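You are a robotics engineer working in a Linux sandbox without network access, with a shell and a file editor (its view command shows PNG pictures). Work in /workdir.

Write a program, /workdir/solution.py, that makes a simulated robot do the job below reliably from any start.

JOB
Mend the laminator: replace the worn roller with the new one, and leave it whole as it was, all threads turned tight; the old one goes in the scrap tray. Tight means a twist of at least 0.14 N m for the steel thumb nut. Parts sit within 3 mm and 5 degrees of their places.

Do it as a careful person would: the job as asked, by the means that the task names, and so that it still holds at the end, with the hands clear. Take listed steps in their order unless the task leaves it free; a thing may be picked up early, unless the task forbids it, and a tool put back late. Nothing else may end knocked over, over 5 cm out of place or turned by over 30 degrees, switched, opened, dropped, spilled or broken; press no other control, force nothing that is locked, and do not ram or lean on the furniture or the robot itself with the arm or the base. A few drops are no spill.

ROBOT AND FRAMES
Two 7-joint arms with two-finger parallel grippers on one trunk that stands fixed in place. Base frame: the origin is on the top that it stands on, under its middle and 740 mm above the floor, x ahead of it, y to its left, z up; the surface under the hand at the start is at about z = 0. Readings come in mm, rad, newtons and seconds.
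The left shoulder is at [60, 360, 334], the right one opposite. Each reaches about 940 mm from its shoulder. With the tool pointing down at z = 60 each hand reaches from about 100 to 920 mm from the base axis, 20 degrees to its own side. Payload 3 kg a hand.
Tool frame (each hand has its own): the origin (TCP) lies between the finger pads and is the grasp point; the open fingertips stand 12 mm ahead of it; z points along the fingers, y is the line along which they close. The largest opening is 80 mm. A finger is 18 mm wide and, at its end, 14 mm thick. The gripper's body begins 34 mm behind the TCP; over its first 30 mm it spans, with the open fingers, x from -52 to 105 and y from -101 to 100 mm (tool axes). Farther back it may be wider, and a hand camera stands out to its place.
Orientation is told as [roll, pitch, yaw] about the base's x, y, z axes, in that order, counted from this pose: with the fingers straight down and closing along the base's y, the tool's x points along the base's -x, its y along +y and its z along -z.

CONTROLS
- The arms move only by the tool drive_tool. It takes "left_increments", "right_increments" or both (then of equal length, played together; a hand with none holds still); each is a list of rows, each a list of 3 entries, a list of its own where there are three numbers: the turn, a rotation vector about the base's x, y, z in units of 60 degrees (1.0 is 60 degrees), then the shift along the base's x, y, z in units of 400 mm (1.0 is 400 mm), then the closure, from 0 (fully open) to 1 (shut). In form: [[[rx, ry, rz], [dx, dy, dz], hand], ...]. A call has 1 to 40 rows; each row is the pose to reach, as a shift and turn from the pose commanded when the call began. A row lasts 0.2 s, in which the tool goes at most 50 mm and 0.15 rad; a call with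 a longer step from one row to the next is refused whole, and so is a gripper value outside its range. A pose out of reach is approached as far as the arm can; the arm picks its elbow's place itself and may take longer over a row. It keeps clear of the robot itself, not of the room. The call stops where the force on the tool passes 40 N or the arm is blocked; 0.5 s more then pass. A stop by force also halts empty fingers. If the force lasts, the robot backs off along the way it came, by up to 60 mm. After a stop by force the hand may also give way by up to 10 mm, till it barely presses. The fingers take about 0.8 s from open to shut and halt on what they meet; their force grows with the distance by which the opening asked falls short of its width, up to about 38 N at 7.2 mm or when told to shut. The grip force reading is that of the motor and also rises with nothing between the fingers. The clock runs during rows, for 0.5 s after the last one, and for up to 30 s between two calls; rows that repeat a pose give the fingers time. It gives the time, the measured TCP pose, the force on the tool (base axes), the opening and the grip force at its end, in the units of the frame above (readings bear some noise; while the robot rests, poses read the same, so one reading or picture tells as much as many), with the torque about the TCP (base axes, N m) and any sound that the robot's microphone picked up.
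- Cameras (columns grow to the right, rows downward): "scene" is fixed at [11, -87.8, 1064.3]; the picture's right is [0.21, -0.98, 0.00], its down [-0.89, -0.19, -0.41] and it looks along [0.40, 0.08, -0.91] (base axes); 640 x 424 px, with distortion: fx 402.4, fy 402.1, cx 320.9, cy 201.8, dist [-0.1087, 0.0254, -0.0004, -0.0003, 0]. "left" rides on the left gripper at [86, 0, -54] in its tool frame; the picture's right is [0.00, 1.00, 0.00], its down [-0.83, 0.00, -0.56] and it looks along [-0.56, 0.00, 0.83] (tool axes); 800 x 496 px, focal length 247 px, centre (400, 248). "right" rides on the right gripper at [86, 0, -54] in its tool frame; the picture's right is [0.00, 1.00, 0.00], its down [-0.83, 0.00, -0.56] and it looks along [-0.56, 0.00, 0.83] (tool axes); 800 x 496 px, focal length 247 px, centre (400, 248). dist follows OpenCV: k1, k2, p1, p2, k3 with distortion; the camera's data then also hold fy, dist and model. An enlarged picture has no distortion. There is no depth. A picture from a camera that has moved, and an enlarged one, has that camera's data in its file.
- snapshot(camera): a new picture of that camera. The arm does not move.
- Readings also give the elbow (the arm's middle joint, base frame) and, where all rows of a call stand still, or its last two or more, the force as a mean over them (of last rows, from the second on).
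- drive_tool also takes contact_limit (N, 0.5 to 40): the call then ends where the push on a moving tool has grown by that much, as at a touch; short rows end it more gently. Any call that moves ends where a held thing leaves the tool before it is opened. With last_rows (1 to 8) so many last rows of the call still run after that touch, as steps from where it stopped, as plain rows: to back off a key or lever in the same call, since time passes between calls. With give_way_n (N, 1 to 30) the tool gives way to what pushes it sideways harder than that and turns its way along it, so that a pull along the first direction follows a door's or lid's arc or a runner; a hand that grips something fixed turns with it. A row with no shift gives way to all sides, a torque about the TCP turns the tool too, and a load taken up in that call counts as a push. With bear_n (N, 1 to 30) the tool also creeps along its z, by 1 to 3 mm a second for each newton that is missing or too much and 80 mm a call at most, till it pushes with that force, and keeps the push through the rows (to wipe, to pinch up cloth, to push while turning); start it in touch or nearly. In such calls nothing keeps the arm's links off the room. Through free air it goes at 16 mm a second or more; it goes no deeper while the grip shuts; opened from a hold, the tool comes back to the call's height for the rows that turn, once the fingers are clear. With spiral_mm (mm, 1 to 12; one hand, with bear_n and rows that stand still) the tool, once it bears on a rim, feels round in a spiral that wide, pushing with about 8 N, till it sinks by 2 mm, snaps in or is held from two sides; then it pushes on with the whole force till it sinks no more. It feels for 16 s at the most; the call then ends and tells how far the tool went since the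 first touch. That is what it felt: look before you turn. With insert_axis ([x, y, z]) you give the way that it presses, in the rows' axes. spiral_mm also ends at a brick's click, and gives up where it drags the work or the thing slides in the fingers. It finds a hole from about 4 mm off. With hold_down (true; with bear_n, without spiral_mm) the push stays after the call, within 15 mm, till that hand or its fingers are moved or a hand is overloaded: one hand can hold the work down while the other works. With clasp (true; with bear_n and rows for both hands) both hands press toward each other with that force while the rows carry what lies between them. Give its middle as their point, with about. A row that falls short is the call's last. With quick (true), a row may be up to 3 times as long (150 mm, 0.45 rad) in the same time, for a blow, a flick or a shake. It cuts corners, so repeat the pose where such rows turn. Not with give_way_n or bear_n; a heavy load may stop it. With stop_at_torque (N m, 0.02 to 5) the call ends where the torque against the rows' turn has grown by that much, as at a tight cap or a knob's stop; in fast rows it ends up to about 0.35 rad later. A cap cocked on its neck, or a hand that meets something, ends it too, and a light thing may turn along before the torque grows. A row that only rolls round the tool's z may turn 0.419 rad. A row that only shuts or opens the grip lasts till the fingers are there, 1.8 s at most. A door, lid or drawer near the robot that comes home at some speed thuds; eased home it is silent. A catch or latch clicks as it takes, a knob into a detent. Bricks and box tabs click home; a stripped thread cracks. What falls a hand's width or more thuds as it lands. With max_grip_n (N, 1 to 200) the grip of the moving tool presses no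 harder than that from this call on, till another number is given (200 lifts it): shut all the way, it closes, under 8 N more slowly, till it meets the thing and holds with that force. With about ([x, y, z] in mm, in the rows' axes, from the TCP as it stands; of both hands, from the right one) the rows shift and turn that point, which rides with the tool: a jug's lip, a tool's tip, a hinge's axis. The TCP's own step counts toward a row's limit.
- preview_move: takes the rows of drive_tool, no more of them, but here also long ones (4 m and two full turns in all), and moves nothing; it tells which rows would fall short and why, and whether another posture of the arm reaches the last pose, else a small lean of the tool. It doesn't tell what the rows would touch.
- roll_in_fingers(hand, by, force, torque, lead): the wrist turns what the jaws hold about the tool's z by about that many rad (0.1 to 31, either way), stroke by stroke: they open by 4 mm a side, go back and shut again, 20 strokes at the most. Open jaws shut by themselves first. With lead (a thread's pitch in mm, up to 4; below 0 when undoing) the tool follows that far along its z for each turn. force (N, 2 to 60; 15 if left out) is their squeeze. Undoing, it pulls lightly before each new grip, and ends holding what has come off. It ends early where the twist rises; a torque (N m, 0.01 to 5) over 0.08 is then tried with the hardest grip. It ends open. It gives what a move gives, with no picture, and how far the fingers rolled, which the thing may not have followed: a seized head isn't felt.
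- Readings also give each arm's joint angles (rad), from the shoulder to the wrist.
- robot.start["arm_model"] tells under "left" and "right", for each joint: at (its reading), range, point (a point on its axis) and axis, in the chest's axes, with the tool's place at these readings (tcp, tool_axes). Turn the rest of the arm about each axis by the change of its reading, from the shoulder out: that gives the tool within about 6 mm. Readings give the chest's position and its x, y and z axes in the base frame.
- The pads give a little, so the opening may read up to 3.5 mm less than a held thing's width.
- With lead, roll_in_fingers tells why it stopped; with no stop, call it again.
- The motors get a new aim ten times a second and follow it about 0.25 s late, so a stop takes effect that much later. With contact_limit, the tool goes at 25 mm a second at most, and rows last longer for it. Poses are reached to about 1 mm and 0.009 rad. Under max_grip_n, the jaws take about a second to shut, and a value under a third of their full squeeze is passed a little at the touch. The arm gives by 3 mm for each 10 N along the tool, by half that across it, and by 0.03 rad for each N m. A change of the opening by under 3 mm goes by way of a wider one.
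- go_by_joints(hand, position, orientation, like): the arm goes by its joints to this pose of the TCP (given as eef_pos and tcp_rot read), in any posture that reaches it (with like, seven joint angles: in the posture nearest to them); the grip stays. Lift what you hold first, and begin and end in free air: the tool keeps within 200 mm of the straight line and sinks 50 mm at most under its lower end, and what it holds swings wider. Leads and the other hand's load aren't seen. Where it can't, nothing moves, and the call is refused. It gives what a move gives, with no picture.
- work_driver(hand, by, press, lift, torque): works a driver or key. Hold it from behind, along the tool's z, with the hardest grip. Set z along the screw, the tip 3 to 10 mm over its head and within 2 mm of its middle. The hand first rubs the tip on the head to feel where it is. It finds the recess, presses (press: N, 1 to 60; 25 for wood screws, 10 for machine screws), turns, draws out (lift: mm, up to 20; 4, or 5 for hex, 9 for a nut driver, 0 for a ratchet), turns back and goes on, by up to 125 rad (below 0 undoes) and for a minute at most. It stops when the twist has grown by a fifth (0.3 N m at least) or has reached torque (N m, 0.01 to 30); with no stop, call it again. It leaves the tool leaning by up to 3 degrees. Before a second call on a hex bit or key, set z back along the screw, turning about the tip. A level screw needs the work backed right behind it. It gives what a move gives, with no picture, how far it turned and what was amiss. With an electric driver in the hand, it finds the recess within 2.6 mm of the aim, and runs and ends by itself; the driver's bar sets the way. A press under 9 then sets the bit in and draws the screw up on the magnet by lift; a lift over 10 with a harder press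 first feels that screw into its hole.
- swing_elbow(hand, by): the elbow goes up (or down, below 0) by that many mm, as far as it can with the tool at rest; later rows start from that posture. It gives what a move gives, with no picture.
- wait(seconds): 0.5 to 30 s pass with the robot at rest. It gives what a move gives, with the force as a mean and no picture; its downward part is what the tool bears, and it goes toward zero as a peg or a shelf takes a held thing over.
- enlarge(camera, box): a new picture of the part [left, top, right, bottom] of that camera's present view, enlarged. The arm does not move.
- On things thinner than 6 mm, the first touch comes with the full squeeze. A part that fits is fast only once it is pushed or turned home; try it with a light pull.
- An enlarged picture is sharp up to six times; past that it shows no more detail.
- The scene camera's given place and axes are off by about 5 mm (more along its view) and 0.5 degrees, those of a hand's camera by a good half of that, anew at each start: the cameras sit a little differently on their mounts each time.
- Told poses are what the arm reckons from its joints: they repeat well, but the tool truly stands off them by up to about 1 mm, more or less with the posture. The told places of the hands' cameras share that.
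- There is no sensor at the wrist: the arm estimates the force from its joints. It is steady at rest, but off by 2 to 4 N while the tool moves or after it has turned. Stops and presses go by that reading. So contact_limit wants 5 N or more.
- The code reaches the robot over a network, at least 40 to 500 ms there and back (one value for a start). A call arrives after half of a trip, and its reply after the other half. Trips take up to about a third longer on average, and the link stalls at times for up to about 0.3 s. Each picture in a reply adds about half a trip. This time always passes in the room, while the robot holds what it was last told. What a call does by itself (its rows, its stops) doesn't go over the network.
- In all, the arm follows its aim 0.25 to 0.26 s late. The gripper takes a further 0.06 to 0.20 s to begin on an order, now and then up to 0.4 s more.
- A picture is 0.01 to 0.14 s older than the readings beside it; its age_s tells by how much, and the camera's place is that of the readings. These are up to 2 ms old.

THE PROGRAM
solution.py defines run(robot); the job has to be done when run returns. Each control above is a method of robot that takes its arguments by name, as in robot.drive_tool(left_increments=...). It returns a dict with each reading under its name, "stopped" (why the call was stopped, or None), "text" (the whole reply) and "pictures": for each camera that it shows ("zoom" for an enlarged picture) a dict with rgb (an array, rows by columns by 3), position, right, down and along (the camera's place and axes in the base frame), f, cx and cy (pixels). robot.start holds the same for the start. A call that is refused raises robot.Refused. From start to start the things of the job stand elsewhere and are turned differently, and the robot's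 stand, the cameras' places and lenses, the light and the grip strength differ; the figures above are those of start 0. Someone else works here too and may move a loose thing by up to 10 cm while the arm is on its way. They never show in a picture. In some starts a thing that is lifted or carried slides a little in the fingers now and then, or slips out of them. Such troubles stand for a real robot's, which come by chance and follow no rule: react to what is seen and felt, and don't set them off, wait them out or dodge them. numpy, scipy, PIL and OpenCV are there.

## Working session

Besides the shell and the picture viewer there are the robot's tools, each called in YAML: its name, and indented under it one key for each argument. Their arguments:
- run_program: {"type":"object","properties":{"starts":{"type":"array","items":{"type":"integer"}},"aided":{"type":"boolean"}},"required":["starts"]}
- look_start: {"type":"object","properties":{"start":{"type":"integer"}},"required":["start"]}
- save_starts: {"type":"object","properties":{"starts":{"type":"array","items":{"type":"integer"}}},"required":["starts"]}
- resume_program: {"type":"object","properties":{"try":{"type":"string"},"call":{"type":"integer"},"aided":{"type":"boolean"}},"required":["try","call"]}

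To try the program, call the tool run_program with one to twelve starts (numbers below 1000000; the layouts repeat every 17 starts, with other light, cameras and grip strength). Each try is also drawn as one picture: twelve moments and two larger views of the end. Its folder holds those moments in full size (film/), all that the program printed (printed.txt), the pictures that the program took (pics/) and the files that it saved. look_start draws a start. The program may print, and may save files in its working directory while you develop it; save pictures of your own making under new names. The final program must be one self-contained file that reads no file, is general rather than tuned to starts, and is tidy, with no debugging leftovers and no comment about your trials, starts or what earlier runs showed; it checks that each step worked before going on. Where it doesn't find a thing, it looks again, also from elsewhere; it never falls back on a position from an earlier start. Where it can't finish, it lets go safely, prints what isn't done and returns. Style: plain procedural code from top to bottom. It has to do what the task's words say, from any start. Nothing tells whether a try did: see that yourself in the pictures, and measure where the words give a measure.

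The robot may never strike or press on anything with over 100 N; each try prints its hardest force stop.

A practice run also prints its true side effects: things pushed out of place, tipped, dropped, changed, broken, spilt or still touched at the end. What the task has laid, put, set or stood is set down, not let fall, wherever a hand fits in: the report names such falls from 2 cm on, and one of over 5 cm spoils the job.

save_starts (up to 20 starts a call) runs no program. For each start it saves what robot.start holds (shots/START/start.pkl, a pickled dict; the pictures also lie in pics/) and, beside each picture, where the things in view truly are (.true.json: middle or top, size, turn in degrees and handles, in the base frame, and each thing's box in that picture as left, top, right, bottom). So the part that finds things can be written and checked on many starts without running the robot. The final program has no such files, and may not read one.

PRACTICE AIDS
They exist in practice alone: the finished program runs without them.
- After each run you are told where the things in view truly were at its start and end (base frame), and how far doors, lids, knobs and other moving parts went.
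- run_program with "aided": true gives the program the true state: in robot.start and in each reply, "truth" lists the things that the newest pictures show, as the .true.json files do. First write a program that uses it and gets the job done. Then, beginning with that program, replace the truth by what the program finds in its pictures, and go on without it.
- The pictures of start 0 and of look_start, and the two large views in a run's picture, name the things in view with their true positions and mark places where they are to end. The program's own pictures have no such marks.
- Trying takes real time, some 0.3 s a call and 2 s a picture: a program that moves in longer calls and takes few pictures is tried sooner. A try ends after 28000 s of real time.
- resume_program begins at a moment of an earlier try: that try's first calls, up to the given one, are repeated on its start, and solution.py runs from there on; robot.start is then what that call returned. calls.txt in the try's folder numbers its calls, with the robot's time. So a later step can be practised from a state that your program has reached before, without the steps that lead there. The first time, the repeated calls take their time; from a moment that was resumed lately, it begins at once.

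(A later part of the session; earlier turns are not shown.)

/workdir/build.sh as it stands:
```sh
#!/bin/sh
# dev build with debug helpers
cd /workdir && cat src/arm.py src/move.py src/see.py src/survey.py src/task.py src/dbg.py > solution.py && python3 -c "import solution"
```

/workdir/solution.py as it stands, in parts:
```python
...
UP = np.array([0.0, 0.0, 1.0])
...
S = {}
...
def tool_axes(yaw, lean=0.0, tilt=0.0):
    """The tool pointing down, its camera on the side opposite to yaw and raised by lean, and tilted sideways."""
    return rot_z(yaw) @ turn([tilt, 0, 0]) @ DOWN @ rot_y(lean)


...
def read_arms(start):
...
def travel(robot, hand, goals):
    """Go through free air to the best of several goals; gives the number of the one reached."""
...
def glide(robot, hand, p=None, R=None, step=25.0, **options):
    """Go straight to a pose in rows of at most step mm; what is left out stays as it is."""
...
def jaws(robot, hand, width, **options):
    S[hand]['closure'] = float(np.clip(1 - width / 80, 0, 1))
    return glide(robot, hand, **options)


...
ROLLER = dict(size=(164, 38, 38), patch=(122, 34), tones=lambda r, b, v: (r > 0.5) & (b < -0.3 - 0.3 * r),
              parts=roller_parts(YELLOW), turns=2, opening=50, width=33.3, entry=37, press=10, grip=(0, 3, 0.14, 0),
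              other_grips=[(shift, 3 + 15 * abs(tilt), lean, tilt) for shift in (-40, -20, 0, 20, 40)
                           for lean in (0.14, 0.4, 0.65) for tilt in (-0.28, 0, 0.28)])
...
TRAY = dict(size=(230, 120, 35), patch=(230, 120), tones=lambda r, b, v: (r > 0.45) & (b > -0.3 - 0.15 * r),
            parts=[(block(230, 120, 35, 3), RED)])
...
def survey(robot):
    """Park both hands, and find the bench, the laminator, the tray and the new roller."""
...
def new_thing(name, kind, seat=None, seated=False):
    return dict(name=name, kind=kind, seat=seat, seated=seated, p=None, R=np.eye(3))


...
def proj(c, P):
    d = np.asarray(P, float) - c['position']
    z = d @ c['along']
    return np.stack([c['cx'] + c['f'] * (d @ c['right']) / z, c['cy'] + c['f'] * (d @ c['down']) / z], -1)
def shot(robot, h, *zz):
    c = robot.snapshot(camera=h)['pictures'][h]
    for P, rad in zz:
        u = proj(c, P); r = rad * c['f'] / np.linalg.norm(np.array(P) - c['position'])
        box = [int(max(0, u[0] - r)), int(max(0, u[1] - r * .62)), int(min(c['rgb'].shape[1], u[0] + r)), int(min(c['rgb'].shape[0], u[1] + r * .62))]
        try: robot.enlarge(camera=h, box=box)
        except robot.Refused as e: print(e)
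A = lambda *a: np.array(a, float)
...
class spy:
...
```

```bash
cd /workdir && for d in runs/025_start*; do echo "== $d"; cat $d/printed.txt | head -30; grep -E "^(TROUBLE|SOUND)" $d/log.txt | cut -c1-420 | head -30; done
```

```text
== runs/025_start29
Trying again: the left hand fell short: stopped in row 1 (left hand): the held thing left the tool; the commanded pose is now the measured one
Trying again: the new roller does not sit in its place
Done.
TROUBLE the left hand fell short: stopped in row 1 (left hand): the held thing left the tool; the commanded pose is now the measured one |T roller [212, -525, 19] y18.0 t0 z[0.0, 38.0]; pressu [319, -230, 101] y-90.0 t0 z[94.0, 108.0]; steel  [400, -16, 9] y-165.0 t0 z[0.0, 17.0]; steel  [399, 89, 9] y26.0 t0 z[0.0, 17.0]; worn r [319, -230, 75] y-90.0 t0 z[56.0, 94.0]; scrap [213, -13, 4] y-124.0 tNone zNone; scrap 
TROUBLE the new roller does not sit in its place |T roller [319, -230, 75] y-90.0 t0 z[56.0, 94.0]; pressu [409, 208, 7] y-179.0 t0 z[0.0, 14.0]; steel  [400, -16, 9] y-165.0 t0 z[0.0, 17.0]; steel  [399, 89, 9] y26.0 t0 z[0.0, 17.0]; worn r [198, -36, 23] y-123.0 t0 z[4.0, 42.0]; scrap [212, -18, 4] y-124.0 tNone zNone; scrap  [212, -18, 18] y-124.0 t0 z[0.0, 35.0]
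== runs/025_start30
Trying again: the left hand fell short: stopped in row 2 (left hand): the force on the tool changed by as much as was asked; the commanded pose now lies on the row's line, as far along as the tool got
Trying again: the tray is not where it was
Trying again: the tray is not where it was
Trying again: the tray is not where it was
Trying again: the tray is not where it was
Trying again: the tray is not where it was
Trying again: the tray is not where it was
Stopped: the worn roller could not be brought to the tray. Not done: worn roller to the tray, new roller to the seat, bar to the seat, first nut to the seat, second nut to the seat.
TROUBLE the left hand fell short: stopped in row 2 (left hand): the force on the tool changed by as much as was asked; the commanded pose now lies on the row's line, as far along as the tool got |T roller [382, -363, 19] y-20.0 t0 z[0.0, 38.0]; pressu [319, -130, 101] y-90.0 t0 z[94.0, 108.0]; steel  [319, -32, 124] y-65.0 t0 z[116.0, 133.0]; steel  [319, -228, 117] y-90.0 t0 z[108.0, 125.0]; worn r [319, -130, 75] y
TROUBLE the tray is not where it was |T roller [382, -363, 19] y-20.0 t0 z[0.0, 38.0]; pressu [457, 265, 7] y-150.0 t0 z[0.0, 14.0]; steel  [184, -121, 9] y133.0 t0 z[0.0, 17.0]; steel  [201, -40, 9] y-75.0 t0 z[0.0, 17.0]; worn r [217, 135, 95] y-91.0 t0 z[76.0, 115.0]; scrap [219, 150, 4] y-91.0 tNone zNone; scrap  [219, 150, 18] y-91.0 t0 z[0.0, 35.0]
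TROUBLE the tray is not where it was |T roller [382, -363, 19] y-20.0 t0 z[0.0, 38.0]; pressu [457, 265, 7] y-150.0 t0 z[0.0, 14.0]; steel  [184, -121, 9] y133.0 t0 z[0.0, 17.0]; steel  [201, -40, 9] y-75.0 t0 z[0.0, 17.0]; worn r [216, 135, 95] y-91.0 t0 z[76.0, 114.0]; scrap [219, 150, 4] y-91.0 tNone zNone; scrap  [219, 150, 18] y-91.0 t0 z[0.0, 35.0]
TROUBLE the tray is not where it was |T roller [382, -363, 19] y-20.0 t0 z[0.0, 38.0]; pressu [457, 265, 7] y-150.0 t0 z[0.0, 14.0]; steel  [184, -121, 9] y133.0 t0 z[0.0, 17.0]; steel  [201, -40, 9] y-75.0 t0 z[0.0, 17.0]; worn r [216, 135, 95] y-91.0 t0 z[76.0, 114.0]; scrap [219, 150, 4] y-91.0 tNone zNone; scrap  [219, 150, 18] y-91.0 t0 z[0.0, 35.0]
TROUBLE the tray is not where it was |T roller [382, -363, 19] y-20.0 t0 z[0.0, 38.0]; pressu [457, 265, 7] y-150.0 t0 z[0.0, 14.0]; steel  [184, -121, 9] y133.0 t0 z[0.0, 17.0]; steel  [201, -40, 9] y-75.0 t0 z[0.0, 17.0]; worn r [217, 134, 95] y-91.0 t0 z[76.0, 114.0]; scrap [219, 150, 4] y-91.0 tNone zNone; scrap  [219, 150, 18] y-91.0 t0 z[0.0, 35.0]
TROUBLE the tray is not where it was |T roller [382, -363, 19] y-20.0 t0 z[0.0, 38.0]; pressu [457, 265, 7] y-150.0 t0 z[0.0, 14.0]; steel  [184, -121, 9] y133.0 t0 z[0.0, 17.0]; steel  [201, -40, 9] y-75.0 t0 z[0.0, 17.0]; worn r [216, 134, 96] y-91.0 t0 z[77.0, 115.0]; scrap [219, 150, 4] y-91.0 tNone zNone; scrap  [219, 150, 18] y-91.0 t0 z[0.0, 35.0]
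TROUBLE the tray is not where it was |T roller [382, -363, 19] y-20.0 t0 z[0.0, 38.0]; pressu [457, 265, 7] y-150.0 t0 z[0.0, 14.0]; steel  [184, -121, 9] y133.0 t0 z[0.0, 17.0]; steel  [201, -40, 9] y-75.0 t0 z[0.0, 17.0]; worn r [216, 135, 95] y-91.0 t0 z[75.0, 114.0]; scrap [219, 150, 4] y-91.0 tNone zNone; scrap  [219, 150, 18] y-91.0 t0 z[0.0, 35.0]
== runs/025_start31
Trying again: the left hand fell short: stopped in row 2 (left hand): the force on the tool changed by as much as was asked; the commanded pose now lies on the row's line, as far along as the tool got
Trying again: the tray is not where it was
Trying again: the tray is not where it was
Trying again: the tray is not where it was
Trying again: the tray is not where it was
Trying again: the tray is not where it was
Trying again: the tray is not where it was
Stopped: the worn roller could not be brought to the tray. Not done: worn roller to the tray, new roller to the seat, bar to the seat, first nut to the seat, second nut to the seat.
TROUBLE the left hand fell short: stopped in row 2 (left hand): the force on the tool changed by as much as was asked; the commanded pose now lies on the row's line, as far along as the tool got |T roller [298, -491, 19] y135.0 t0 z[0.0, 38.0]; pressu [319, -130, 101] y-90.0 t0 z[94.0, 108.0]; steel  [183, -64, 9] y-149.0 t0 z[0.0, 17.0]; steel  [319, -228, 123] y-135.0 t0 z[114.0, 131.0]; worn r [319, -130, 75] y-90
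TROUBLE the tray is not where it was |T roller [298, -491, 19] y135.0 t0 z[0.0, 38.0]; pressu [464, 208, 7] y0.0 t0 z[0.0, 14.0]; steel  [183, -64, 9] y-149.0 t0 z[0.0, 17.0]; steel  [201, -145, 9] y108.0 t0 z[0.0, 17.0]; worn r [180, 132, 95] y-104.0 t0 z[76.0, 114.0]; scrap [184, 143, 4] y-105.0 tNone zNone; scrap  [184, 143, 18] y-105.0 t0 z[0.0, 35.0]
TROUBLE the tray is not where it was |T roller [298, -491, 19] y135.0 t0 z[0.0, 38.0]; pressu [464, 208, 7] y0.0 t0 z[0.0, 14.0]; steel  [183, -64, 9] y-149.0 t0 z[0.0, 17.0]; steel  [201, -145, 9] y108.0 t0 z[0.0, 17.0]; worn r [180, 131, 95] y-104.0 t0 z[76.0, 114.0]; scrap [184, 143, 4] y-105.0 tNone zNone; scrap  [184, 143, 18] y-105.0 t0 z[0.0, 35.0]
TROUBLE the tray is not where it was |T roller [298, -491, 19] y135.0 t0 z[0.0, 38.0]; pressu [464, 208, 7] y0.0 t0 z[0.0, 14.0]; steel  [183, -64, 9] y-149.0 t0 z[0.0, 17.0]; steel  [201, -145, 9] y108.0 t0 z[0.0, 17.0]; worn r [180, 130, 96] y-105.0 t0 z[76.0, 115.0]; scrap [184, 143, 4] y-105.0 tNone zNone; scrap  [184, 143, 18] y-105.0 t0 z[0.0, 35.0]
TROUBLE the tray is not where it was |T roller [298, -491, 19] y135.0 t0 z[0.0, 38.0]; pressu [464, 208, 7] y0.0 t0 z[0.0, 14.0]; steel  [183, -64, 9] y-149.0 t0 z[0.0, 17.0]; steel  [201, -145, 9] y108.0 t0 z[0.0, 17.0]; worn r [180, 132, 95] y-104.0 t0 z[76.0, 114.0]; scrap [184, 143, 4] y-105.0 tNone zNone; scrap  [184, 143, 18] y-105.0 t0 z[0.0, 35.0]
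TROUBLE the tray is not where it was |T roller [298, -491, 19] y135.0 t0 z[0.0, 38.0]; pressu [464, 208, 7] y0.0 t0 z[0.0, 14.0]; steel  [183, -64, 9] y-149.0 t0 z[0.0, 17.0]; steel  [201, -145, 9] y108.0 t0 z[0.0, 17.0]; worn r [180, 131, 94] y-104.0 t2 z[74.0, 114.0]; scrap [184, 143, 4] y-105.0 tNone zNone; scrap  [184, 143, 18] y-105.0 t0 z[0.0, 35.0]
TROUBLE the tray is not where it was |T roller [298, -491, 19] y135.0 t0 z[0.0, 38.0]; pressu [464, 208, 7] y0.0 t0 z[0.0, 14.0]; steel  [183, -64, 9] y-149.0 t0 z[0.0, 17.0]; steel  [201, -145, 9] y108.0 t0 z[0.0, 17.0]; worn r [180, 131, 95] y-105.0 t0 z[76.0, 114.0]; scrap [184, 143, 4] y-105.0 tNone zNone; scrap  [184, 143, 18] y-105.0 t0 z[0.0, 35.0]
== runs/025_start32
Trying again: the tray is not where it was
Trying again: the tray is not where it was
Trying again: the tray is not where it was
Trying again: the tray is not where it was
Trying again: the tray is not where it was
Trying again: the tray is not where it was
Stopped: the worn roller could not be brought to the tray. Not done: worn roller to the tray, new roller to the seat, bar to the seat, first nut to the seat, second nut to the seat.
TROUBLE the tray is not where it was |T roller [341, -396, 19] y-58.0 t0 z[0.0, 38.0]; pressu [496, -336, 7] y-30.0 t0 z[0.0, 14.0]; steel  [158, 119, 9] y15.0 t0 z[0.0, 17.0]; steel  [184, -129, 9] y-45.0 t0 z[0.0, 17.0]; worn r [272, 221, 95] y-74.0 t0 z[76.0, 114.0]; scrap [268, 236, 4] y-73.0 tNone zNone; scrap  [268, 236, 18] y-73.0 t0 z[0.0, 35.0]
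TROUBLE the tray is not where it was |T roller [341, -396, 19] y-58.0 t0 z[0.0, 38.0]; pressu [496, -336, 7] y-30.0 t0 z[0.0, 14.0]; steel  [158, 119, 9] y15.0 t0 z[0.0, 17.0]; steel  [184, -129, 9] y-45.0 t0 z[0.0, 17.0]; worn r [273, 220, 95] y-74.0 t0 z[76.0, 114.0]; scrap [268, 236, 4] y-73.0 tNone zNone; scrap  [268, 236, 18] y-73.0 t0 z[0.0, 35.0]
TROUBLE the tray is not where it was |T roller [341, -396, 19] y-58.0 t0 z[0.0, 38.0]; pressu [496, -336, 7] y-30.0 t0 z[0.0, 14.0]; steel  [158, 119, 9] y15.0 t0 z[0.0, 17.0]; steel  [184, -129, 9] y-45.0 t0 z[0.0, 17.0]; worn r [272, 220, 95] y-73.0 t0 z[76.0, 114.0]; scrap [268, 236, 4] y-73.0 tNone zNone; scrap  [268, 236, 18] y-73.0 t0 z[0.0, 35.0]
TROUBLE the tray is not where it was |T roller [341, -396, 19] y-58.0 t0 z[0.0, 38.0]; pressu [496, -336, 7] y-30.0 t0 z[0.0, 14.0]; steel  [158, 119, 9] y15.0 t0 z[0.0, 17.0]; steel  [184, -129, 9] y-45.0 t0 z[0.0, 17.0]; worn r [272, 221, 95] y-74.0 t0 z[76.0, 114.0]; scrap [268, 236, 4] y-73.0 tNone zNone; scrap  [268, 236, 18] y-73.0 t0 z[0.0, 35.0]
TROUBLE the tray is not where it was |T roller [341, -396, 19] y-58.0 t0 z[0.0, 38.0]; pressu [496, -336, 7] y-30.0 t0 z[0.0, 14.0]; steel  [158, 119, 9] y15.0 t0 z[0.0, 17.0]; steel  [184, -129, 9] y-45.0 t0 z[0.0, 17.0]; worn r [272, 219, 95] y-73.0 t0 z[76.0, 114.0]; scrap [268, 236, 4] y-73.0 tNone zNone; scrap  [268, 236, 18] y-73.0 t0 z[0.0, 35.0]
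TROUBLE the tray is not where it was |T roller [341, -396, 19] y-58.0 t0 z[0.0, 38.0]; pressu [496, -336, 7] y-30.0 t0 z[0.0, 14.0]; steel  [158, 119, 9] y15.0 t0 z[0.0, 17.0]; steel  [184, -129, 9] y-45.0 t0 z[0.0, 17.0]; worn r [272, 219, 95] y-74.0 t0 z[76.0, 114.0]; scrap [268, 236, 4] y-73.0 tNone zNone; scrap  [268, 236, 18] y-73.0 t0 z[0.0, 35.0]
== runs/025_start33
Trying again: the tray is not where it was
Trying again: the tray is not where it was
Trying again: the tray is not where it was
Trying again: the bar is not between the fingers
Done.
TROUBLE the tray is not where it was |T roller [340, -419, 19] y-50.0 t0 z[0.0, 38.0]; pressu [425, 168, 7] y-180.0 t0 z[0.0, 14.0]; steel  [417, 64, 9] y-45.0 t0 z[0.0, 17.0]; steel  [178, -136, 9] y-45.0 t0 z[0.0, 17.0]; worn r [177, 113, 95] y-76.0 t0 z[76.0, 114.0]; scrap [175, 128, 4] y-75.0 tNone zNone; scrap  [175, 128, 18] y-75.0 t0 z[0.0, 35.0]
TROUBLE the tray is not where it was |T roller [340, -419, 19] y-50.0 t0 z[0.0, 38.0]; pressu [425, 168, 7] y-180.0 t0 z[0.0, 14.0]; steel  [417, 64, 9] y-45.0 t0 z[0.0, 17.0]; steel  [178, -136, 9] y-45.0 t0 z[0.0, 17.0]; worn r [178, 113, 96] y-75.0 t1 z[76.0, 115.0]; scrap [175, 128, 4] y-75.0 tNone zNone; scrap  [175, 128, 18] y-75.0 t0 z[0.0, 35.0]
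TROUBLE the tray is not where it was |T roller [340, -419, 19] y-50.0 t0 z[0.0, 38.0]; pressu [425, 168, 7] y-180.0 t0 z[0.0, 14.0]; steel  [417, 64, 9] y-45.0 t0 z[0.0, 17.0]; steel  [178, -136, 9] y-45.0 t0 z[0.0, 17.0]; worn r [177, 124, 95] y-75.0 t0 z[76.0, 114.0]; scrap [175, 128, 4] y-75.0 tNone zNone; scrap  [175, 128, 18] y-75.0 t0 z[0.0, 35.0]
TROUBLE the bar is not between the fingers |T roller [319, -131, 75] y-90.0 t0 z[56.0, 94.0]; pressu [414, 104, 7] y180.0 t0 z[0.0, 14.0]; steel  [417, 64, 9] y-45.0 t0 z[0.0, 17.0]; steel  [178, -136, 9] y-45.0 t0 z[0.0, 17.0]; worn r [171, 143, 23] y-75.0 t0 z[4.0, 42.0]; scrap [175, 128, 4] y-75.0 tNone zNone; scrap  [175, 128, 18] y-75.0 t0 z[0.0, 35.0]
== runs/025_start34
Trying again: the left hand fell short: stopped in row 2 (left hand): the force on the tool changed by as much as was asked; the commanded pose now lies on the row's line, as far along as the tool got
Trying again: the left arm was stopped on its way: stopped (left hand): the held thing left the tool; the commanded pose is now the measured one
Trying again: the tray is not where it was
While clearing the hands: the worn roller is not where it was set down
Trying again: the worn roller is not to be seen
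Trying again: the worn roller is not to be seen
Trying again: the worn roller is not to be seen
Trying again: the worn roller is not to be seen
Trying again: the worn roller is not to be seen
Stopped: the worn roller could not be brought to the tray. Not done: worn roller to the tray, new roller to the seat, bar to the seat, first nut to the seat, second nut to the seat.
TROUBLE the left hand fell short: stopped in row 2 (left hand): the force on the tool changed by as much as was asked; the commanded pose now lies on the row's line, as far along as the tool got |T roller [291, -353, 19] y-47.0 t0 z[0.0, 38.0]; pressu [319, -80, 101] y-90.0 t0 z[94.0, 108.0]; steel  [384, 136, 9] y-122.0 t0 z[0.0, 17.0]; steel  [319, -178, 123] y-164.0 t0 z[114.0, 131.0]; worn r [319, -80, 75] y-90.0
TROUBLE the left arm was stopped on its way: stopped (left hand): the held thing left the tool; the commanded pose is now the measured one |T roller [291, -353, 19] y-47.0 t0 z[0.0, 38.0]; pressu [319, -79, 101] y-90.0 t0 z[94.0, 108.0]; steel  [384, 136, 9] y-122.0 t0 z[0.0, 17.0]; steel  [184, -145, 9] y75.0 t0 z[0.0, 17.0]; worn r [319, -80, 75] y-90.0 t0 z[56.0, 94.0]; scrap [226, 176, 4] y-113.0 tNone zNone; scr
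TROUBLE the tray is not where it was |T roller [291, -353, 19] y-47.0 t0 z[0.0, 38.0]; pressu [220, 162, 121] y-112.0 t0 z[113.0, 128.0]; steel  [384, 136, 9] y-122.0 t0 z[0.0, 17.0]; steel  [184, -145, 9] y75.0 t0 z[0.0, 17.0]; worn r [220, 162, 95] y-112.0 t0 z[76.0, 114.0]; scrap [226, 176, 4] y-113.0 tNone zNone; scrap  [226, 176, 18] y-113.0 t0 z[0.0, 35.0]
TROUBLE the worn roller is not to be seen |T roller [291, -353, 19] y-47.0 t0 z[0.0, 38.0]; pressu [457, 127, 45] y-90.0 t0 z[38.0, 52.0]; steel  [384, 136, 9] y-122.0 t0 z[0.0, 17.0]; steel  [184, -145, 9] y75.0 t0 z[0.0, 17.0]; worn r [457, 127, 19] y-90.0 t0 z[0.0, 38.0]; scrap [226, 176, 4] y-113.0 tNone zNone
TROUBLE the worn roller is not to be seen |T roller [291, -353, 19] y-47.0 t0 z[0.0, 38.0]; pressu [457, 127, 45] y-90.0 t0 z[38.0, 52.0]; steel  [384, 136, 9] y-122.0 t0 z[0.0, 17.0]; steel  [184, -145, 9] y75.0 t0 z[0.0, 17.0]; worn r [457, 127, 19] y-90.0 t0 z[0.0, 38.0]; scrap [226, 176, 4] y-113.0 tNone zNone
TROUBLE the worn roller is not to be seen |T roller [291, -353, 19] y-47.0 t0 z[0.0, 38.0]; pressu [457, 127, 45] y-90.0 t0 z[38.0, 52.0]; steel  [384, 136, 9] y-122.0 t0 z[0.0, 17.0]; steel  [184, -145, 9] y75.0 t0 z[0.0, 17.0]; worn r [457, 127, 19] y-90.0 t0 z[0.0, 38.0]; scrap [226, 176, 4] y-113.0 tNone zNone
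TROUBLE the worn roller is not to be seen |T roller [291, -353, 19] y-47.0 t0 z[0.0, 38.0]; pressu [457, 127, 45] y-90.0 t0 z[38.0, 52.0]; steel  [384, 136, 9] y-122.0 t0 z[0.0, 17.0]; steel  [184, -145, 9] y75.0 t0 z[0.0, 17.0]; worn r [457, 127, 19] y-90.0 t0 z[0.0, 38.0]; scrap [226, 176, 4] y-113.0 tNone zNone
< truncated lines 81-127 >
...the seat.
TROUBLE the right hand fell short: stopped in row 2 (right hand): the force on the tool changed by as much as was asked; the commanded pose now lies on the row's line, as far along as the tool got |T roller [162, -67, 19] y85.0 t0 z[0.0, 38.0]; pressu [319, -30, 101] y-90.0 t0 z[94.0, 108.0]; steel  [319, 68, 123] y-113.0 t0 z[114.0, 132.0]; steel  [319, -128, 117] y-90.0 t0 z[108.0, 125.0]; worn r [319, -30, 75] y-9
TROUBLE the left hand fell short: stopped in row 2 (left hand): the force on the tool changed by as much as was asked; the commanded pose now lies on the row's line, as far along as the tool got |T roller [162, -67, 19] y85.0 t0 z[0.0, 38.0]; pressu [319, -30, 101] y-90.0 t0 z[94.0, 108.0]; steel  [486, -280, 9] y-171.0 t0 z[0.0, 17.0]; steel  [319, -128, 123] y-65.0 t0 z[115.0, 132.0]; worn r [319, -30, 75] y-90.0 t
TROUBLE the tray is not where it was |T roller [162, -67, 19] y85.0 t0 z[0.0, 38.0]; pressu [440, -385, 7] y-30.0 t0 z[0.0, 14.0]; steel  [486, -280, 9] y-171.0 t0 z[0.0, 17.0]; steel  [288, -241, 9] y106.0 t0 z[0.0, 17.0]; worn r [231, 180, 99] y-164.0 t14 z[76.0, 122.0]; scrap [249, 176, 4] y16.0 tNone zNone; scrap  [249, 176, 18] y16.0 t0 z[0.0, 35.0]
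TROUBLE the tray is not where it was |T roller [162, -67, 19] y85.0 t0 z[0.0, 38.0]; pressu [440, -385, 7] y-30.0 t0 z[0.0, 14.0]; steel  [486, -280, 9] y-171.0 t0 z[0.0, 17.0]; steel  [288, -241, 9] y106.0 t0 z[0.0, 17.0]; worn r [232, 181, 99] y16.0 t14 z[76.0, 122.0]; scrap [249, 176, 4] y16.0 tNone zNone; scrap  [249, 176, 18] y16.0 t0 z[0.0, 35.0]
TROUBLE the tray is not where it was |T roller [162, -67, 19] y85.0 t0 z[0.0, 38.0]; pressu [440, -385, 7] y-30.0 t0 z[0.0, 14.0]; steel  [486, -280, 9] y-171.0 t0 z[0.0, 17.0]; steel  [288, -241, 9] y106.0 t0 z[0.0, 17.0]; worn r [231, 180, 99] y15.0 t14 z[76.0, 122.0]; scrap [249, 176, 4] y16.0 tNone zNone; scrap  [249, 176, 18] y16.0 t0 z[0.0, 35.0]
TROUBLE the tray is not where it was |T roller [162, -67, 19] y85.0 t0 z[0.0, 38.0]; pressu [440, -385, 7] y-30.0 t0 z[0.0, 14.0]; steel  [486, -280, 9] y-171.0 t0 z[0.0, 17.0]; steel  [288, -241, 9] y106.0 t0 z[0.0, 17.0]; worn r [231, 181, 99] y16.0 t14 z[76.0, 122.0]; scrap [249, 176, 4] y16.0 tNone zNone; scrap  [249, 176, 18] y16.0 t0 z[0.0, 35.0]
TROUBLE the tray is not where it was |T roller [162, -67, 19] y85.0 t0 z[0.0, 38.0]; pressu [440, -385, 7] y-30.0 t0 z[0.0, 14.0]; steel  [486, -280, 9] y-171.0 t0 z[0.0, 17.0]; steel  [288, -241, 9] y106.0 t0 z[0.0, 17.0]; worn r [231, 181, 99] y16.0 t14 z[76.0, 122.0]; scrap [249, 176, 4] y16.0 tNone zNone; scrap  [249, 176, 18] y16.0 t0 z[0.0, 35.0]
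TROUBLE the bar is not between the fingers |T roller [319, -30, 75] y90.0 t0 z[56.0, 94.0]; pressu [469, -316, 7] y-33.0 t0 z[0.0, 14.0]; steel  [486, -280, 9] y-171.0 t0 z[0.0, 17.0]; steel  [288, -241, 9] y106.0 t0 z[0.0, 17.0]; worn r [231, 183, 23] y-165.0 t0 z[4.0, 42.0]; scrap [249, 176, 4] y16.0 tNone zNone
TROUBLE the right hand fell short: stopped in row 8 (right hand): the force on the tool changed by as much as was asked; the commanded pose now lies on the row's line, as far along as the tool got |T roller [319, -30, 75] y90.0 t0 z[56.0, 94.0]; pressu [469, -316, 7] y-33.0 t0 z[0.0, 14.0]; steel  [487, -280, 8] y-171.0 t0 z[0.0, 17.0]; steel  [288, -241, 9] y106.0 t0 z[0.0, 17.0]; worn r [231, 183, 23] y-165.0 t0 z[
TROUBLE the right hand fell short: stopped in row 8 (right hand): the force on the tool changed by as much as was asked; the commanded pose now lies on the row's line, as far along as the tool got |T roller [319, -30, 75] y90.0 t0 z[56.0, 94.0]; pressu [469, -316, 7] y-33.0 t0 z[0.0, 14.0]; steel  [487, -280, 8] y-171.0 t0 z[0.0, 17.0]; steel  [288, -241, 9] y106.0 t0 z[0.0, 17.0]; worn r [231, 183, 23] y-165.0 t0 z[
TROUBLE the right hand fell short: stopped in row 8 (right hand): the force on the tool changed by as much as was asked; the commanded pose now lies on the row's line, as far along as the tool got |T roller [319, -30, 75] y90.0 t0 z[56.0, 94.0]; pressu [469, -316, 7] y-33.0 t0 z[0.0, 14.0]; steel  [487, -280, 8] y-171.0 t0 z[0.0, 17.0]; steel  [288, -241, 9] y106.0 t0 z[0.0, 17.0]; worn r [231, 183, 23] y-165.0 t0 z[
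TROUBLE the right hand fell short: stopped in row 8 (right hand): the force on the tool changed by as much as was asked; the commanded pose now lies on the row's line, as far along as the tool got |T roller [319, -30, 75] y90.0 t0 z[56.0, 94.0]; pressu [469, -316, 7] y-33.0 t0 z[0.0, 14.0]; steel  [488, -280, 9] y-171.0 t0 z[0.0, 17.0]; steel  [288, -241, 9] y106.0 t0 z[0.0, 17.0]; worn r [231, 183, 23] y-165.0 t0 z[
TROUBLE the right hand fell short: stopped in row 8 (right hand): the force on the tool changed by as much as was asked; the commanded pose now lies on the row's line, as far along as the tool got |T roller [319, -30, 75] y90.0 t0 z[56.0, 94.0]; pressu [469, -316, 7] y-33.0 t0 z[0.0, 14.0]; steel  [488, -280, 8] y-171.0 t0 z[0.0, 17.0]; steel  [288, -241, 9] y106.0 t0 z[0.0, 17.0]; worn r [231, 183, 23] y-165.0 t0 z[
== runs/025_start37
Trying again: the tray is not where it was
While clearing the hands: the right arm found no clear way
Trying again: the tray is not where it was
Trying again: the tray is not where it was
Trying again: the tray is not where it was
Trying again: the worn roller is not between the fingers
Trying again: the tray is not where it was
Stopped: the worn roller could not be brought to the tray. Not done: worn roller to the tray, new roller to the seat, bar to the seat, first nut to the seat, second nut to the seat.
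TROUBLE the tray is not where it was |T roller [306, -397, 19] y162.0 t0 z[0.0, 38.0]; pressu [407, 193, 7] y-30.0 t0 z[0.0, 14.0]; steel  [401, 72, 9] y105.0 t0 z[0.0, 17.0]; steel  [185, -145, 9] y-15.0 t0 z[0.0, 17.0]; worn r [204, 132, 95] y-57.0 t0 z[76.0, 114.0]; scrap [198, 149, 4] y-56.0 tNone zNone; scrap  [198, 149, 18] y-56.0 t0 z[0.0, 35.0]
TROUBLE the tray is not where it was |T roller [306, -397, 19] y162.0 t0 z[0.0, 38.0]; pressu [407, 193, 7] y-30.0 t0 z[0.0, 14.0]; steel  [401, 72, 9] y105.0 t0 z[0.0, 17.0]; steel  [185, -145, 9] y-15.0 t0 z[0.0, 17.0]; worn r [205, 131, 95] y-57.0 t0 z[76.0, 114.0]; scrap [198, 149, 4] y-56.0 tNone zNone; scrap  [198, 149, 18] y-56.0 t0 z[0.0, 35.0]
TROUBLE the tray is not where it was |T roller [306, -397, 19] y162.0 t0 z[0.0, 38.0]; pressu [407, 193, 7] y-30.0 t0 z[0.0, 14.0]; steel  [401, 72, 9] y105.0 t0 z[0.0, 17.0]; steel  [185, -145, 9] y-15.0 t0 z[0.0, 17.0]; worn r [205, 131, 95] y-57.0 t0 z[76.0, 115.0]; scrap [198, 149, 4] y-56.0 tNone zNone; scrap  [198, 149, 18] y-56.0 t0 z[0.0, 35.0]
TROUBLE the tray is not where it was |T roller [306, -397, 19] y162.0 t0 z[0.0, 38.0]; pressu [407, 193, 7] y-30.0 t0 z[0.0, 14.0]; steel  [401, 72, 9] y105.0 t0 z[0.0, 17.0]; steel  [185, -145, 9] y-15.0 t0 z[0.0, 17.0]; worn r [205, 131, 96] y-57.0 t0 z[77.0, 115.0]; scrap [198, 149, 4] y-56.0 tNone zNone; scrap  [198, 149, 18] y-56.0 t0 z[0.0, 35.0]
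TROUBLE the worn roller is not between the fingers |T roller [306, -397, 19] y162.0 t0 z[0.0, 38.0]; pressu [407, 193, 7] y-30.0 t0 z[0.0, 14.0]; steel  [401, 72, 9] y105.0 t0 z[0.0, 17.0]; steel  [185, -145, 9] y-15.0 t0 z[0.0, 17.0]; worn r [520, -526, 19] y-117.0 t0 z[0.0, 38.0]; scrap [198, 149, 4] y-56.0 tNone zNone
TROUBLE the tray is not where it was |T roller [306, -397, 19] y162.0 t0 z[0.0, 38.0]; pressu [407, 193, 7] y-30.0 t0 z[0.0, 14.0]; steel  [401, 72, 9] y105.0 t0 z[0.0, 17.0]; steel  [185, -145, 9] y-15.0 t0 z[0.0, 17.0]; worn r [205, 131, 95] y-57.0 t0 z[76.0, 114.0]; scrap [198, 149, 4] y-56.0 tNone zNone; scrap  [198, 149, 18] y-56.0 t0 z[0.0, 35.0]
== runs/025_start38
Trying again: the tray is not where it was
Trying again: the left hand fell short: stopped in row 8 (left hand): the force on the tool changed by as much as was asked; the commanded pose now lies on the row's line, as far along as the tool got
Trying again: the tray is not where it was
Trying again: the tray is not where it was
Trying again: the tray is not where it was
Trying again: the tray is not where it was
Stopped: the worn roller could not be brought to the tray. Not done: worn roller to the tray, new roller to the seat, bar to the seat, first nut to the seat, second nut to the seat.
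TROUBLE the tray is not where it was |T roller [113, -184, 19] y-59.0 t0 z[0.0, 38.0]; pressu [432, 280, 7] y-180.0 t0 z[0.0, 14.0]; steel  [438, 177, 9] y-135.0 t0 z[0.0, 17.0]; steel  [161, -105, 9] y15.0 t0 z[0.0, 17.0]; worn r [166, 106, 99] y88.0 t14 z[76.0, 123.0]; scrap [159, 122, 4] y-91.0 tNone zNone; scrap  [159, 122, 18] y-91.0 t0 z[0.0, 35.0]
TROUBLE the left hand fell short: stopped in row 8 (left hand): the force on the tool changed by as much as was asked; the commanded pose now lies on the row's line, as far along as the tool got |T roller [113, -184, 19] y-59.0 t0 z[0.0, 38.0]; pressu [432, 280, 7] y-180.0 t0 z[0.0, 14.0]; steel  [438, 177, 9] y-135.0 t0 z[0.0, 17.0]; steel  [161, -105, 9] y15.0 t0 z[0.0, 17.0]; worn r [164, 109, 39] y-94.0 t17 z[4.0
TROUBLE the tray is not where it was |T roller [113, -184, 19] y-59.0 t0 z[0.0, 38.0]; pressu [432, 280, 7] y-180.0 t0 z[0.0, 14.0]; steel  [438, 177, 9] y-135.0 t0 z[0.0, 17.0]; steel  [161, -105, 9] y15.0 t0 z[0.0, 17.0]; worn r [166, 106, 99] y88.0 t14 z[76.0, 123.0]; scrap [159, 121, 4] y-91.0 tNone zNone; scrap  [159, 121, 18] y-91.0 t0 z[0.0, 35.0]
TROUBLE the tray is not where it was |T roller [113, -184, 19] y-59.0 t0 z[0.0, 38.0]; pressu [432, 280, 7] y-180.0 t0 z[0.0, 14.0]; steel  [438, 177, 9] y-135.0 t0 z[0.0, 17.0]; steel  [161, -105, 9] y15.0 t0 z[0.0, 17.0]; worn r [156, 106, 95] y88.0 t0 z[75.0, 114.0]; scrap [159, 121, 4] y-91.0 tNone zNone; scrap  [159, 121, 18] y-91.0 t0 z[0.0, 35.0]
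TROUBLE the tray is not where it was |T roller [113, -184, 19] y-59.0 t0 z[0.0, 38.0]; pressu [432, 280, 7] y-180.0 t0 z[0.0, 14.0]; steel  [438, 177, 9] y-135.0 t0 z[0.0, 17.0]; steel  [161, -105, 9] y15.0 t0 z[0.0, 17.0]; worn r [157, 107, 95] y89.0 t0 z[76.0, 114.0]; scrap [159, 121, 4] y-91.0 tNone zNone; scrap  [159, 121, 18] y-91.0 t0 z[0.0, 35.0]
TROUBLE the tray is not where it was |T roller [113, -184, 19] y-59.0 t0 z[0.0, 38.0]; pressu [432, 280, 7] y-180.0 t0 z[0.0, 14.0]; steel  [438, 177, 9] y-135.0 t0 z[0.0, 17.0]; steel  [161, -105, 9] y15.0 t0 z[0.0, 17.0]; worn r [157, 107, 95] y88.0 t0 z[75.0, 114.0]; scrap [159, 121, 4] y-91.0 tNone zNone; scrap  [159, 121, 18] y-91.0 t0 z[0.0, 35.0]
== runs/025_start39
Trying again: the new roller does not sit in its place
Trying again: the new roller does not sit in its place
Trying again: the left arm was stopped on its way: stopped (left hand): the held thing left the tool; the commanded pose is now the measured one
Trying again: the left arm was stopped on its way: stopped (left hand): the held thing left the tool; the commanded pose is now the measured one
Trying again: the second nut is not where it was
Trying again: the second nut is not where it was
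Trying again: the second nut is not where it was
Trying again: the second nut is not where it was
Stopped: the second nut could not be brought to the seat. Not done: second nut to the seat.
TROUBLE the new roller does not sit in its place |T roller [319, -131, 75] y-90.0 t0 z[56.0, 94.0]; pressu [417, 176, 7] y-120.0 t0 z[0.0, 14.0]; steel  [185, -104, 9] y-105.0 t0 z[0.0, 17.0]; steel  [192, -16, 9] y-45.0 t0 z[0.0, 17.0]; worn r [229, 191, 23] y57.0 t0 z[4.0, 42.0]; scrap [228, 186, 4] y-123.0 tNone zNone; scrap  [228, 186, 18] y-123.0 t0 z[0.0, 35.0]
TROUBLE the new roller does not sit in its place |T roller [319, -129, 75] y-90.0 t0 z[56.0, 94.0]; pressu [417, 176, 7] y-120.0 t0 z[0.0, 14.0]; steel  [185, -104, 9] y-105.0 t0 z[0.0, 17.0]; steel  [192, -16, 9] y-45.0 t0 z[0.0, 17.0]; worn r [229, 191, 23] y57.0 t0 z[4.0, 42.0]; scrap [228, 186, 4] y-123.0 tNone zNone; scrap  [228, 186, 18] y-123.0 t0 z[0.0, 35.0]
TROUBLE the left arm was stopped on its way: stopped (left hand): the held thing left the tool; the commanded pose is now the measured one |T roller [319, -130, 75] y-90.0 t0 z[56.0, 94.0]; pressu [320, -129, 101] y-90.0 t0 z[94.0, 108.0]; steel  [319, -32, 117] y-105.0 t0 z[108.0, 125.0]; steel  [197, -79, 9] y144.0 t180 z[0.0, 17.0]; worn r [229, 191, 23] y57.0 t0 z[4.0, 42.0]; scrap [228, 186, 4] y-123.0 tNone zNo
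TROUBLE the left arm was stopped on its way: stopped (left hand): the held thing left the tool; the commanded pose is now the measured one |T roller [319, -130, 75] y-90.0 t0 z[56.0, 94.0]; pressu [320, -129, 101] y-90.0 t0 z[94.0, 108.0]; steel  [319, -32, 117] y-105.0 t0 z[108.0, 125.0]; steel  [-2, -58, 15] y86.0 t90 z[-2.0, 32.0]; worn r [229, 191, 23] y57.0 t0 z[4.0, 42.0]; scrap [228, 186, 4] y-123.0 tNone zNon
TROUBLE the second nut is not where it was |T roller [319, -130, 75] y-90.0 t0 z[56.0, 94.0]; pressu [320, -129, 101] y-90.0 t0 z[94.0, 108.0]; steel  [319, -32, 117] y-105.0 t0 z[108.0, 125.0]; steel  [-2, -58, 15] y86.0 t90 z[-2.0, 32.0]; worn r [229, 191, 23] y57.0 t0 z[4.0, 42.0]; scrap [228, 186, 4] y-123.0 tNone zNone; scrap  [228, 186, 18] y-123.0 t0 z[0.0, 35.0]
TROUBLE the second nut is not where it was |T roller [319, -130, 75] y-90.0 t0 z[56.0, 94.0]; pressu [320, -129, 101] y-90.0 t0 z[94.0, 108.0]; steel  [319, -32, 117] y-105.0 t0 z[108.0, 125.0]; steel  [-2, -58, 15] y86.0 t90 z[-2.0, 32.0]; worn r [229, 191, 23] y57.0 t0 z[4.0, 42.0]; scrap [228, 186, 4] y-123.0 tNone zNone; scrap  [228, 186, 18] y-123.0 t0 z[0.0, 35.0]
TROUBLE the second nut is not where it was |T roller [319, -130, 75] y-90.0 t0 z[56.0, 94.0]; pressu [320, -129, 101] y-90.0 t0 z[94.0, 108.0]; steel  [319, -32, 117] y-105.0 t0 z[108.0, 125.0]; steel  [-2, -58, 15] y86.0 t90 z[-2.0, 32.0]; worn r [229, 191, 23] y57.0 t0 z[4.0, 42.0]; scrap [228, 186, 4] y-123.0 tNone zNone; scrap  [228, 186, 18] y-123.0 t0 z[0.0, 35.0]
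TROUBLE the second nut is not where it was |T roller [319, -130, 75] y-90.0 t0 z[56.0, 94.0]; pressu [320, -129, 101] y-90.0 t0 z[94.0, 108.0]; steel  [319, -32, 117] y-105.0 t0 z[108.0, 125.0]; steel  [-2, -58, 15] y86.0 t90 z[-2.0, 32.0]; worn r [229, 191, 23] y57.0 t0 z[4.0, 42.0]; scrap [228, 186, 4] y-123.0 tNone zNone; scrap  [228, 186, 18] y-123.0 t0 z[0.0, 35.0]
== runs/025_start43
Trying again: the left hand fell short: stopped in row 8 (left hand): the force on the tool passed its limit at 40 N (the readings are from after the stop); the commanded pose is now the measured one
Done.
TROUBLE the left hand fell short: stopped in row 8 (left hand): the force on the tool passed its limit at 40 N (the readings are from after the stop); the commanded pose is now the measured one |T roller [319, -230, 75] y-90.0 t0 z[56.0, 94.0]; pressu [410, 73, 7] y-59.0 t0 z[0.0, 14.0]; steel  [416, -40, 9] y-75.0 t0 z[0.0, 17.0]; steel  [448, -146, 9] y165.0 t0 z[0.0, 17.0]; worn r [239, 25, 23] y-79.0 t0 z[4.0, 42
```

```bash
cd /workdir && cat t20.py; cat mont.py; cat lay.py | head -30; ls runs/025_start35; cat shots/0/pics/*scene.true.json | head -120
```

```text
from tl import *
ims=[]
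def tpose(l,key):
    x=[x for x in l.split('|T')[1].split(';') if x.strip().startswith(key)][0]
    n=nums(x); return n[:3],rot_z(rad(n[3]))
if __name__=='__main__':
  for d,key,k in (('runs/025_start39','in hand new',1),('runs/025_start39','seated? new',1),('runs/025_start43','in hand worn',0),('runs/025_start29','at grip new',0)):
    restore(d)
    f,h,w,l=events(d,key)[k]
    c=load(f); v=view_of(c,h,33 if 'hand' in key else 50 if 'grip' in key else 80)
    p,R=tpose(l,'worn' if 'worn' in key else 'roller')
    im=show(c,v,[(ROLLER['parts'],p,R)],2)
    ims.append(im[:900,450:1150] if 'seat' not in key else cv2.resize(im[250:850,567:1033],(700,900)))
  cv2.imwrite('v/a.png',np.hstack(ims[:2])); cv2.imwrite('v/b.png',np.hstack(ims[2:]))
import sys,cv2,numpy as np,glob
# usage: mont.py out cols scale rot files...
out,cols,scale,rot=sys.argv[1],int(sys.argv[2]),float(sys.argv[3]),int(sys.argv[4])
ims=[]
for f in sys.argv[5:]:
    im=cv2.imread(f)
    if rot: im=im[::-1,::-1].copy()
    im=cv2.resize(im,None,fx=scale,fy=scale,interpolation=cv2.INTER_AREA if scale<1 else cv2.INTER_CUBIC)
    cv2.putText(im,'/'.join(f.split('/')[-3:])[-32:],(4,14),0,0.45,(0,255,255),1)
    ims.append(im)
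H=max(i.shape[0] for i in ims);W=max(i.shape[1] for i in ims)
rows=(len(ims)+cols-1)//cols
M=np.zeros((rows*H,cols*W,3),np.uint8)
for k,i in enumerate(ims): M[k//cols*H:k//cols*H+i.shape[0],k%cols*W:k%cols*W+i.shape[1]]=i
cv2.imwrite(out,M)
LAY = [{'roller': ([291.0, -353.0, 19.0], -47.0), 'pressure bar': ([319.0, -80.0, 101.0], -90.0), 'scrap': ([226.0, 176.0, 4.0], -113.0), 'leaflet': ([637.0, -111.0, 133.0], -98.0)}, {'roller': ([152.0, 13.0, 19.0], 87.0), 'pressure bar': ([319.0, 70.0, 101.0], -90.0), 'scrap': ([233.0, 291.0, 4.0], -119.0), 'leaflet': ([608.0, 91.0, 133.0], -107.0)}, {'roller': ([162.0, -67.0, 19.0], 85.0), 'pressure bar': ([319.0, -30.0, 101.0], -90.0), 'scrap': ([249.0, 176.0, 4.0], 16.0), 'leaflet': ([549.0, 42.0, 133.0], -90.0)}, {'roller': ([305.0, -397.0, 19.0], 162.0), 'pressure bar': ([319.0, -130.0, 101.0], -90.0), 'scrap': ([198.0, 149.0, 4.0], -56.0), 'leaflet': ([607.0, -126.0, 133.0], -108.0)}, {'roller': ([113.0, -184.0, 19.0], -59.0), 'pressure bar': ([269.0, -180.0, 101.0], -90.0), 'scrap': ([159.0, 122.0, 4.0], -91.0), 'leaflet': ([479.0, -152.0, 133.0], -76.0)}, {'roller': ([324.0, -496.0, 19.0], 79.0), 'pressure bar': ([319.0, -130.0, 101.0], -90.0), 'scrap': ([228.0, 185.0, 4.0], -123.0), 'leaflet': ([557.0, -131.0, 133.0], -94.0)}, {'roller': ([449.0, -271.0, 19.0], -38.0), 'pressure bar': ([319.0, 20.0, 101.0], -90.0), 'scrap': ([314.0, 338.0, 4.0], -81.0), 'leaflet': ([583.0, 58.0, 133.0], -107.0)}, {'roller': ([434.0, -286.0, 19.0], 51.0), 'pressure bar': ([319.0, -30.0, 101.0], -90.0), 'scrap': ([261.0, 275.0, 4.0], -78.0), 'leaflet': ([526.0, 80.0, 133.0], -100.0)}, {'roller': ([422.0, -224.0, 19.0], -130.0), 'pressure bar': ([319.0, 70.0, 101.0], -90.0), 'scrap': ([261.0, 347.0, 4.0], -93.0), 'leaflet': ([524.0, 178.0, 133.0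], -98.0)}, {'roller': ([228.0, -471.0, 19.0], 140.0), 'pressure bar': ([319.0, -230.0, 101.0], -90.0), 'scrap': ([240.0, 42.0, 4.0], -79.0), 'leaflet': ([633.0, -337.0, 133.0], -91.0)}, {'roller': ([295.0, -401.0, 19.0], -83.0), 'pressure bar': ([319.0, -130.0, 101.0], -90.0), 'scrap': ([403.0, 151.0, 4.0], -90.0), 'leaflet': ([588.0, -259.0, 133.0], -78.0)}, {'roller': ([197.0, -73.0, 19.0], 106.0), 'pressure bar': ([319.0, -130.0, 101.0], -90.0), 'scrap': ([250.0, 155.0, 4.0], -54.0), 'leaflet': ([620.0, -61.0, 133.0], -97.0)}, {'roller': ([212.0, -525.0, 19.0], 18.0), 'pressure bar': ([319.0, -230.0, 101.0], -90.0), 'scrap': ([213.0, -13.0, 4.0], -124.0), 'leaflet': ([602.0, -276.0, 133.0], -73.0)}, {'roller': ([382.0, -363.0, 19.0], -20.0), 'pressure bar': ([319.0, -130.0, 101.0], -90.0), 'scrap': ([219.0, 150.0, 4.0], -91.0), 'leaflet': ([537.0, -66.0, 133.0], -75.0)}, {'roller': ([298.0, -491.0, 19.0], 135.0), 'pressure bar': ([319.0, -130.0, 101.0], -90.0), 'scrap': ([184.0, 143.0, 4.0], -105.0), 'leaflet': ([536.0, -130.0, 133.0], -75.0)}, {'roller': ([341.0, -396.0, 19.0], -58.0), 'pressure bar': ([319.0, -30.0, 101.0], -90.0), 'scrap': ([268.0, 236.0, 4.0], -73.0), 'leaflet': ([551.0, 10.0, 133.0], -105.0)}, {'roller': ([340.0, -419.0, 19.0], -50.0), 'pressure bar': ([319.0, -130.0, 101.0], -90.0), 'scrap': ([175.0, 128.0, 4.0], -75.0), 'leaflet': ([623.0, -182.0, 133.0], -94.0)}]
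calls.txt
film
film.png
log.txt
pics
printed.txt
solution.py
state_044.bin
state_080.bin
state_114.bin
state_140.bin
state_166.bin
state_215.bin
state_250.bin
state_273.bin
state_302.bin
state_328.bin
state_353.bin
state_377.bin
state_401.bin
state_429.bin
state_451.bin
state_455.bin
state_459.bin
state_463.bin
state_467.bin
{"time_s": 0.0, "things": [{"name": "roller", "centre": [291.0, -353.0, 19.0], "size": [164.0, 38.0, 38.0], "yaw": -47.0, "tilt": 0, "foot_top_z": [0.0, 38.0], "box": [412, 263, 473, 310]}, {"name": "pressure bar", "centre": [319.0, -80.0, 101.0], "size": [226.0, 26.0, 14.0], "yaw": -90.0, "tilt": 0, "foot_top_z": [94.0, 108.0], "box": [298, 235, 389, 262]}, {"name": "steel thumb nut", "centre": [319.0, 18.0, 117.0], "size": [30.0, 30.0, 17.0], "yaw": -90.0, "tilt": 0, "foot_top_z": [108.0, 125.0], "box": [299, 231, 312, 244]}, {"name": "steel thumb nut", "centre": [319.0, -178.0, 117.0], "size": [30.0, 30.0, 17.0], "yaw": -90.0, "tilt": 0, "foot_top_z": [108.0, 125.0], "box": [377, 246, 390, 260]}, {"name": "worn roller", "centre": [319.0, -80.0, 75.0], "size": [164.0, 38.0, 38.0], "yaw": -90.0, "tilt": 0, "foot_top_z": [56.0, 94.0], "box": [311, 235, 375, 265]}, {"name": "scrap", "top": [226.0, 176.0, 4.0], "size": [224.0, 114.0], "yaw": -113.0}, {"name": "leaflet", "centre": [637.0, -111.0, 133.0], "size": [420.0, 193.0, 265.0], "yaw": -98.0, "tilt": 0, "foot_top_z": [0.0, 265.0], "box": [296, 69, 470, 209]}]}
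```

```bash
cd /workdir && cp solution.py old/solution_025.py && cat > /tmp/exp.py <<'EOF'

def run(robot):
    robot = spy(robot)
    read_arms(robot.start)
    S['tray'] = new_thing('tray', TRAY)
    S['things'] = [S['tray'], new_thing('new roller', ROLLER, -26 * UP)]
    survey(robot)
    hand = 'left'
    P = A(470, 250, 0)
    jaws(robot, hand, 30)
    for lean in (-0.6, -0.45, 0.8, 1.0, 1.2, 1.4):
        goals = [(P + 110 * UP, tool_axes(y, lean), P + 20 * UP, 0) for y in np.arange(12) * np.pi / 6]
        try:
            k = travel(robot, hand, goals)
        except Trouble as t:
            print(lean, t); continue
        glide(robot, hand, P + 55 * UP)
        r = glide(robot, hand, P + 0 * UP, step=3, contact_limit=6)
        print(lean, 'yaw', k * 30, S[hand]['p'], S[hand]['force'], r[hand + '_wrist_torque'], r['stopped'][:60] if r['stopped'] else None, S[hand]['q'])
        glide(robot, hand, P + 110 * UP)
        if lean in (1.0, 1.4):
            shot(robot, 'right', (P + 130 * UP, 200))
            c = robot.snapshot(camera='scene')['pictures']['scene']
            u = proj(c, P + 130 * UP)
            robot.enlarge(camera='scene', box=[int(u[0] - 90), int(u[1] - 60), int(u[0] + 90), int(u[1] + 60)])
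EOF
./build.sh && cat /tmp/exp.py >> solution.py
```

```text
(no output)
```

run_program:
  starts: [0]
  aided: true

```text
start 0: the program ran to its end; ended at 70 s after 46 calls; force stops 0; side effects: none; picture: runs/026_start0/film.png
truly, at the start (base frame, mm): roller middle [291.0, -353.0, 19.0], turned -47.0 degrees; pressure bar middle [319.0, -80.0, 101.0], turned -90.0 degrees; steel thumb nut middle [319.0, 18.0, 117.0], turned -90.0 degrees; steel thumb nut middle [319.0, -178.0, 117.0], turned -90.0 degrees; worn roller middle [319.0, -80.0, 75.0], turned -90.0 degrees; scrap top [226.0, 176.0, 4.0], turned -113.0 degrees; leaflet middle [637.0, -111.0, 133.0], turned -98.0 degrees
truly, at the end (base frame, mm): roller middle [291.0, -353.0, 19.0], turned -47.0 degrees; pressure bar middle [319.0, -80.0, 101.0], turned -90.0 degrees; steel thumb nut middle [319.0, 18.0, 117.0], turned -90.0 degrees; steel thumb nut middle [319.0, -178.0, 117.0], turned -90.0 degrees; worn roller middle [319.0, -80.0, 75.0], turned -90.0 degrees; scrap top [226.0, 176.0, 4.0], turned -113.0 degrees; scrap tray middle [226.0, 176.0, 18.0], turned -113.0 degrees; leaflet middle [637.0, -111.0, 133.0], turned -98.0 degrees
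-0.6 yaw 180 [470.6 249.9  15. ] [ 0.3 -0.7 -1.8] [0.12, 0.09, -0.08] stopped in row 16 (left hand): the force on the tool changed [ 0.09  0.57  0.13  2.17  0.06  0.99 -2.98]
-0.45 yaw 180 [470.2 249.7  14.9] [-0.8 -0.4  0.7] [0.01, -0.16, 0.04] stopped in row 16 (left hand): the force on the tool changed [ 0.17  0.5   0.06  2.29  0.1   0.79 -3.  ]
0.8 yaw 300 [469.5 250.   14.8] [-0.7 -0.8  0.3] [0.07, -0.1, -0.03] stopped in row 16 (left hand): the force on the tool changed [ 0.5   0.63 -0.07  2.12 -0.43  1.13 -0.29]
1.0 yaw 270 [470.1 249.7  19.1] [ 0.  -0.1  0.7] [0.1, -0.09, 0.0] stopped in row 14 (left hand): the force on the tool changed [ 0.55  0.63  0.01  2.19 -0.88  1.19 -0.29]
1.2 yaw 270 [470.2 250.5  31.8] [-1.5  1.   0.7] [-0.06, 0.02, -0.26] stopped in row 10 (left hand): the force on the tool changed [ 0.56  0.71  0.06  2.1  -0.91  1.43 -0.26]
1.4 yaw 270 [471.3 250.9  43.3] [-1.6  1.   0.1] [-0.2, 0.08, -0.17] stopped in row 7 (left hand): the force on the tool changed  [ 0.7   0.79 -0.05  2.01 -0.87  1.59 -0.28]
```

```bash
cd /workdir && ls runs/026_start0/pics | grep png | tail -9; python3 mont.py v/a.png 2 1 0 $(ls runs/026_start0/pics/*zoom*.png)
```

```text
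011_right.png
039_right.png
040_zoom.png
041_scene.png
042_zoom.png
053_right.png
054_zoom.png
055_scene.png
056_zoom.png
```

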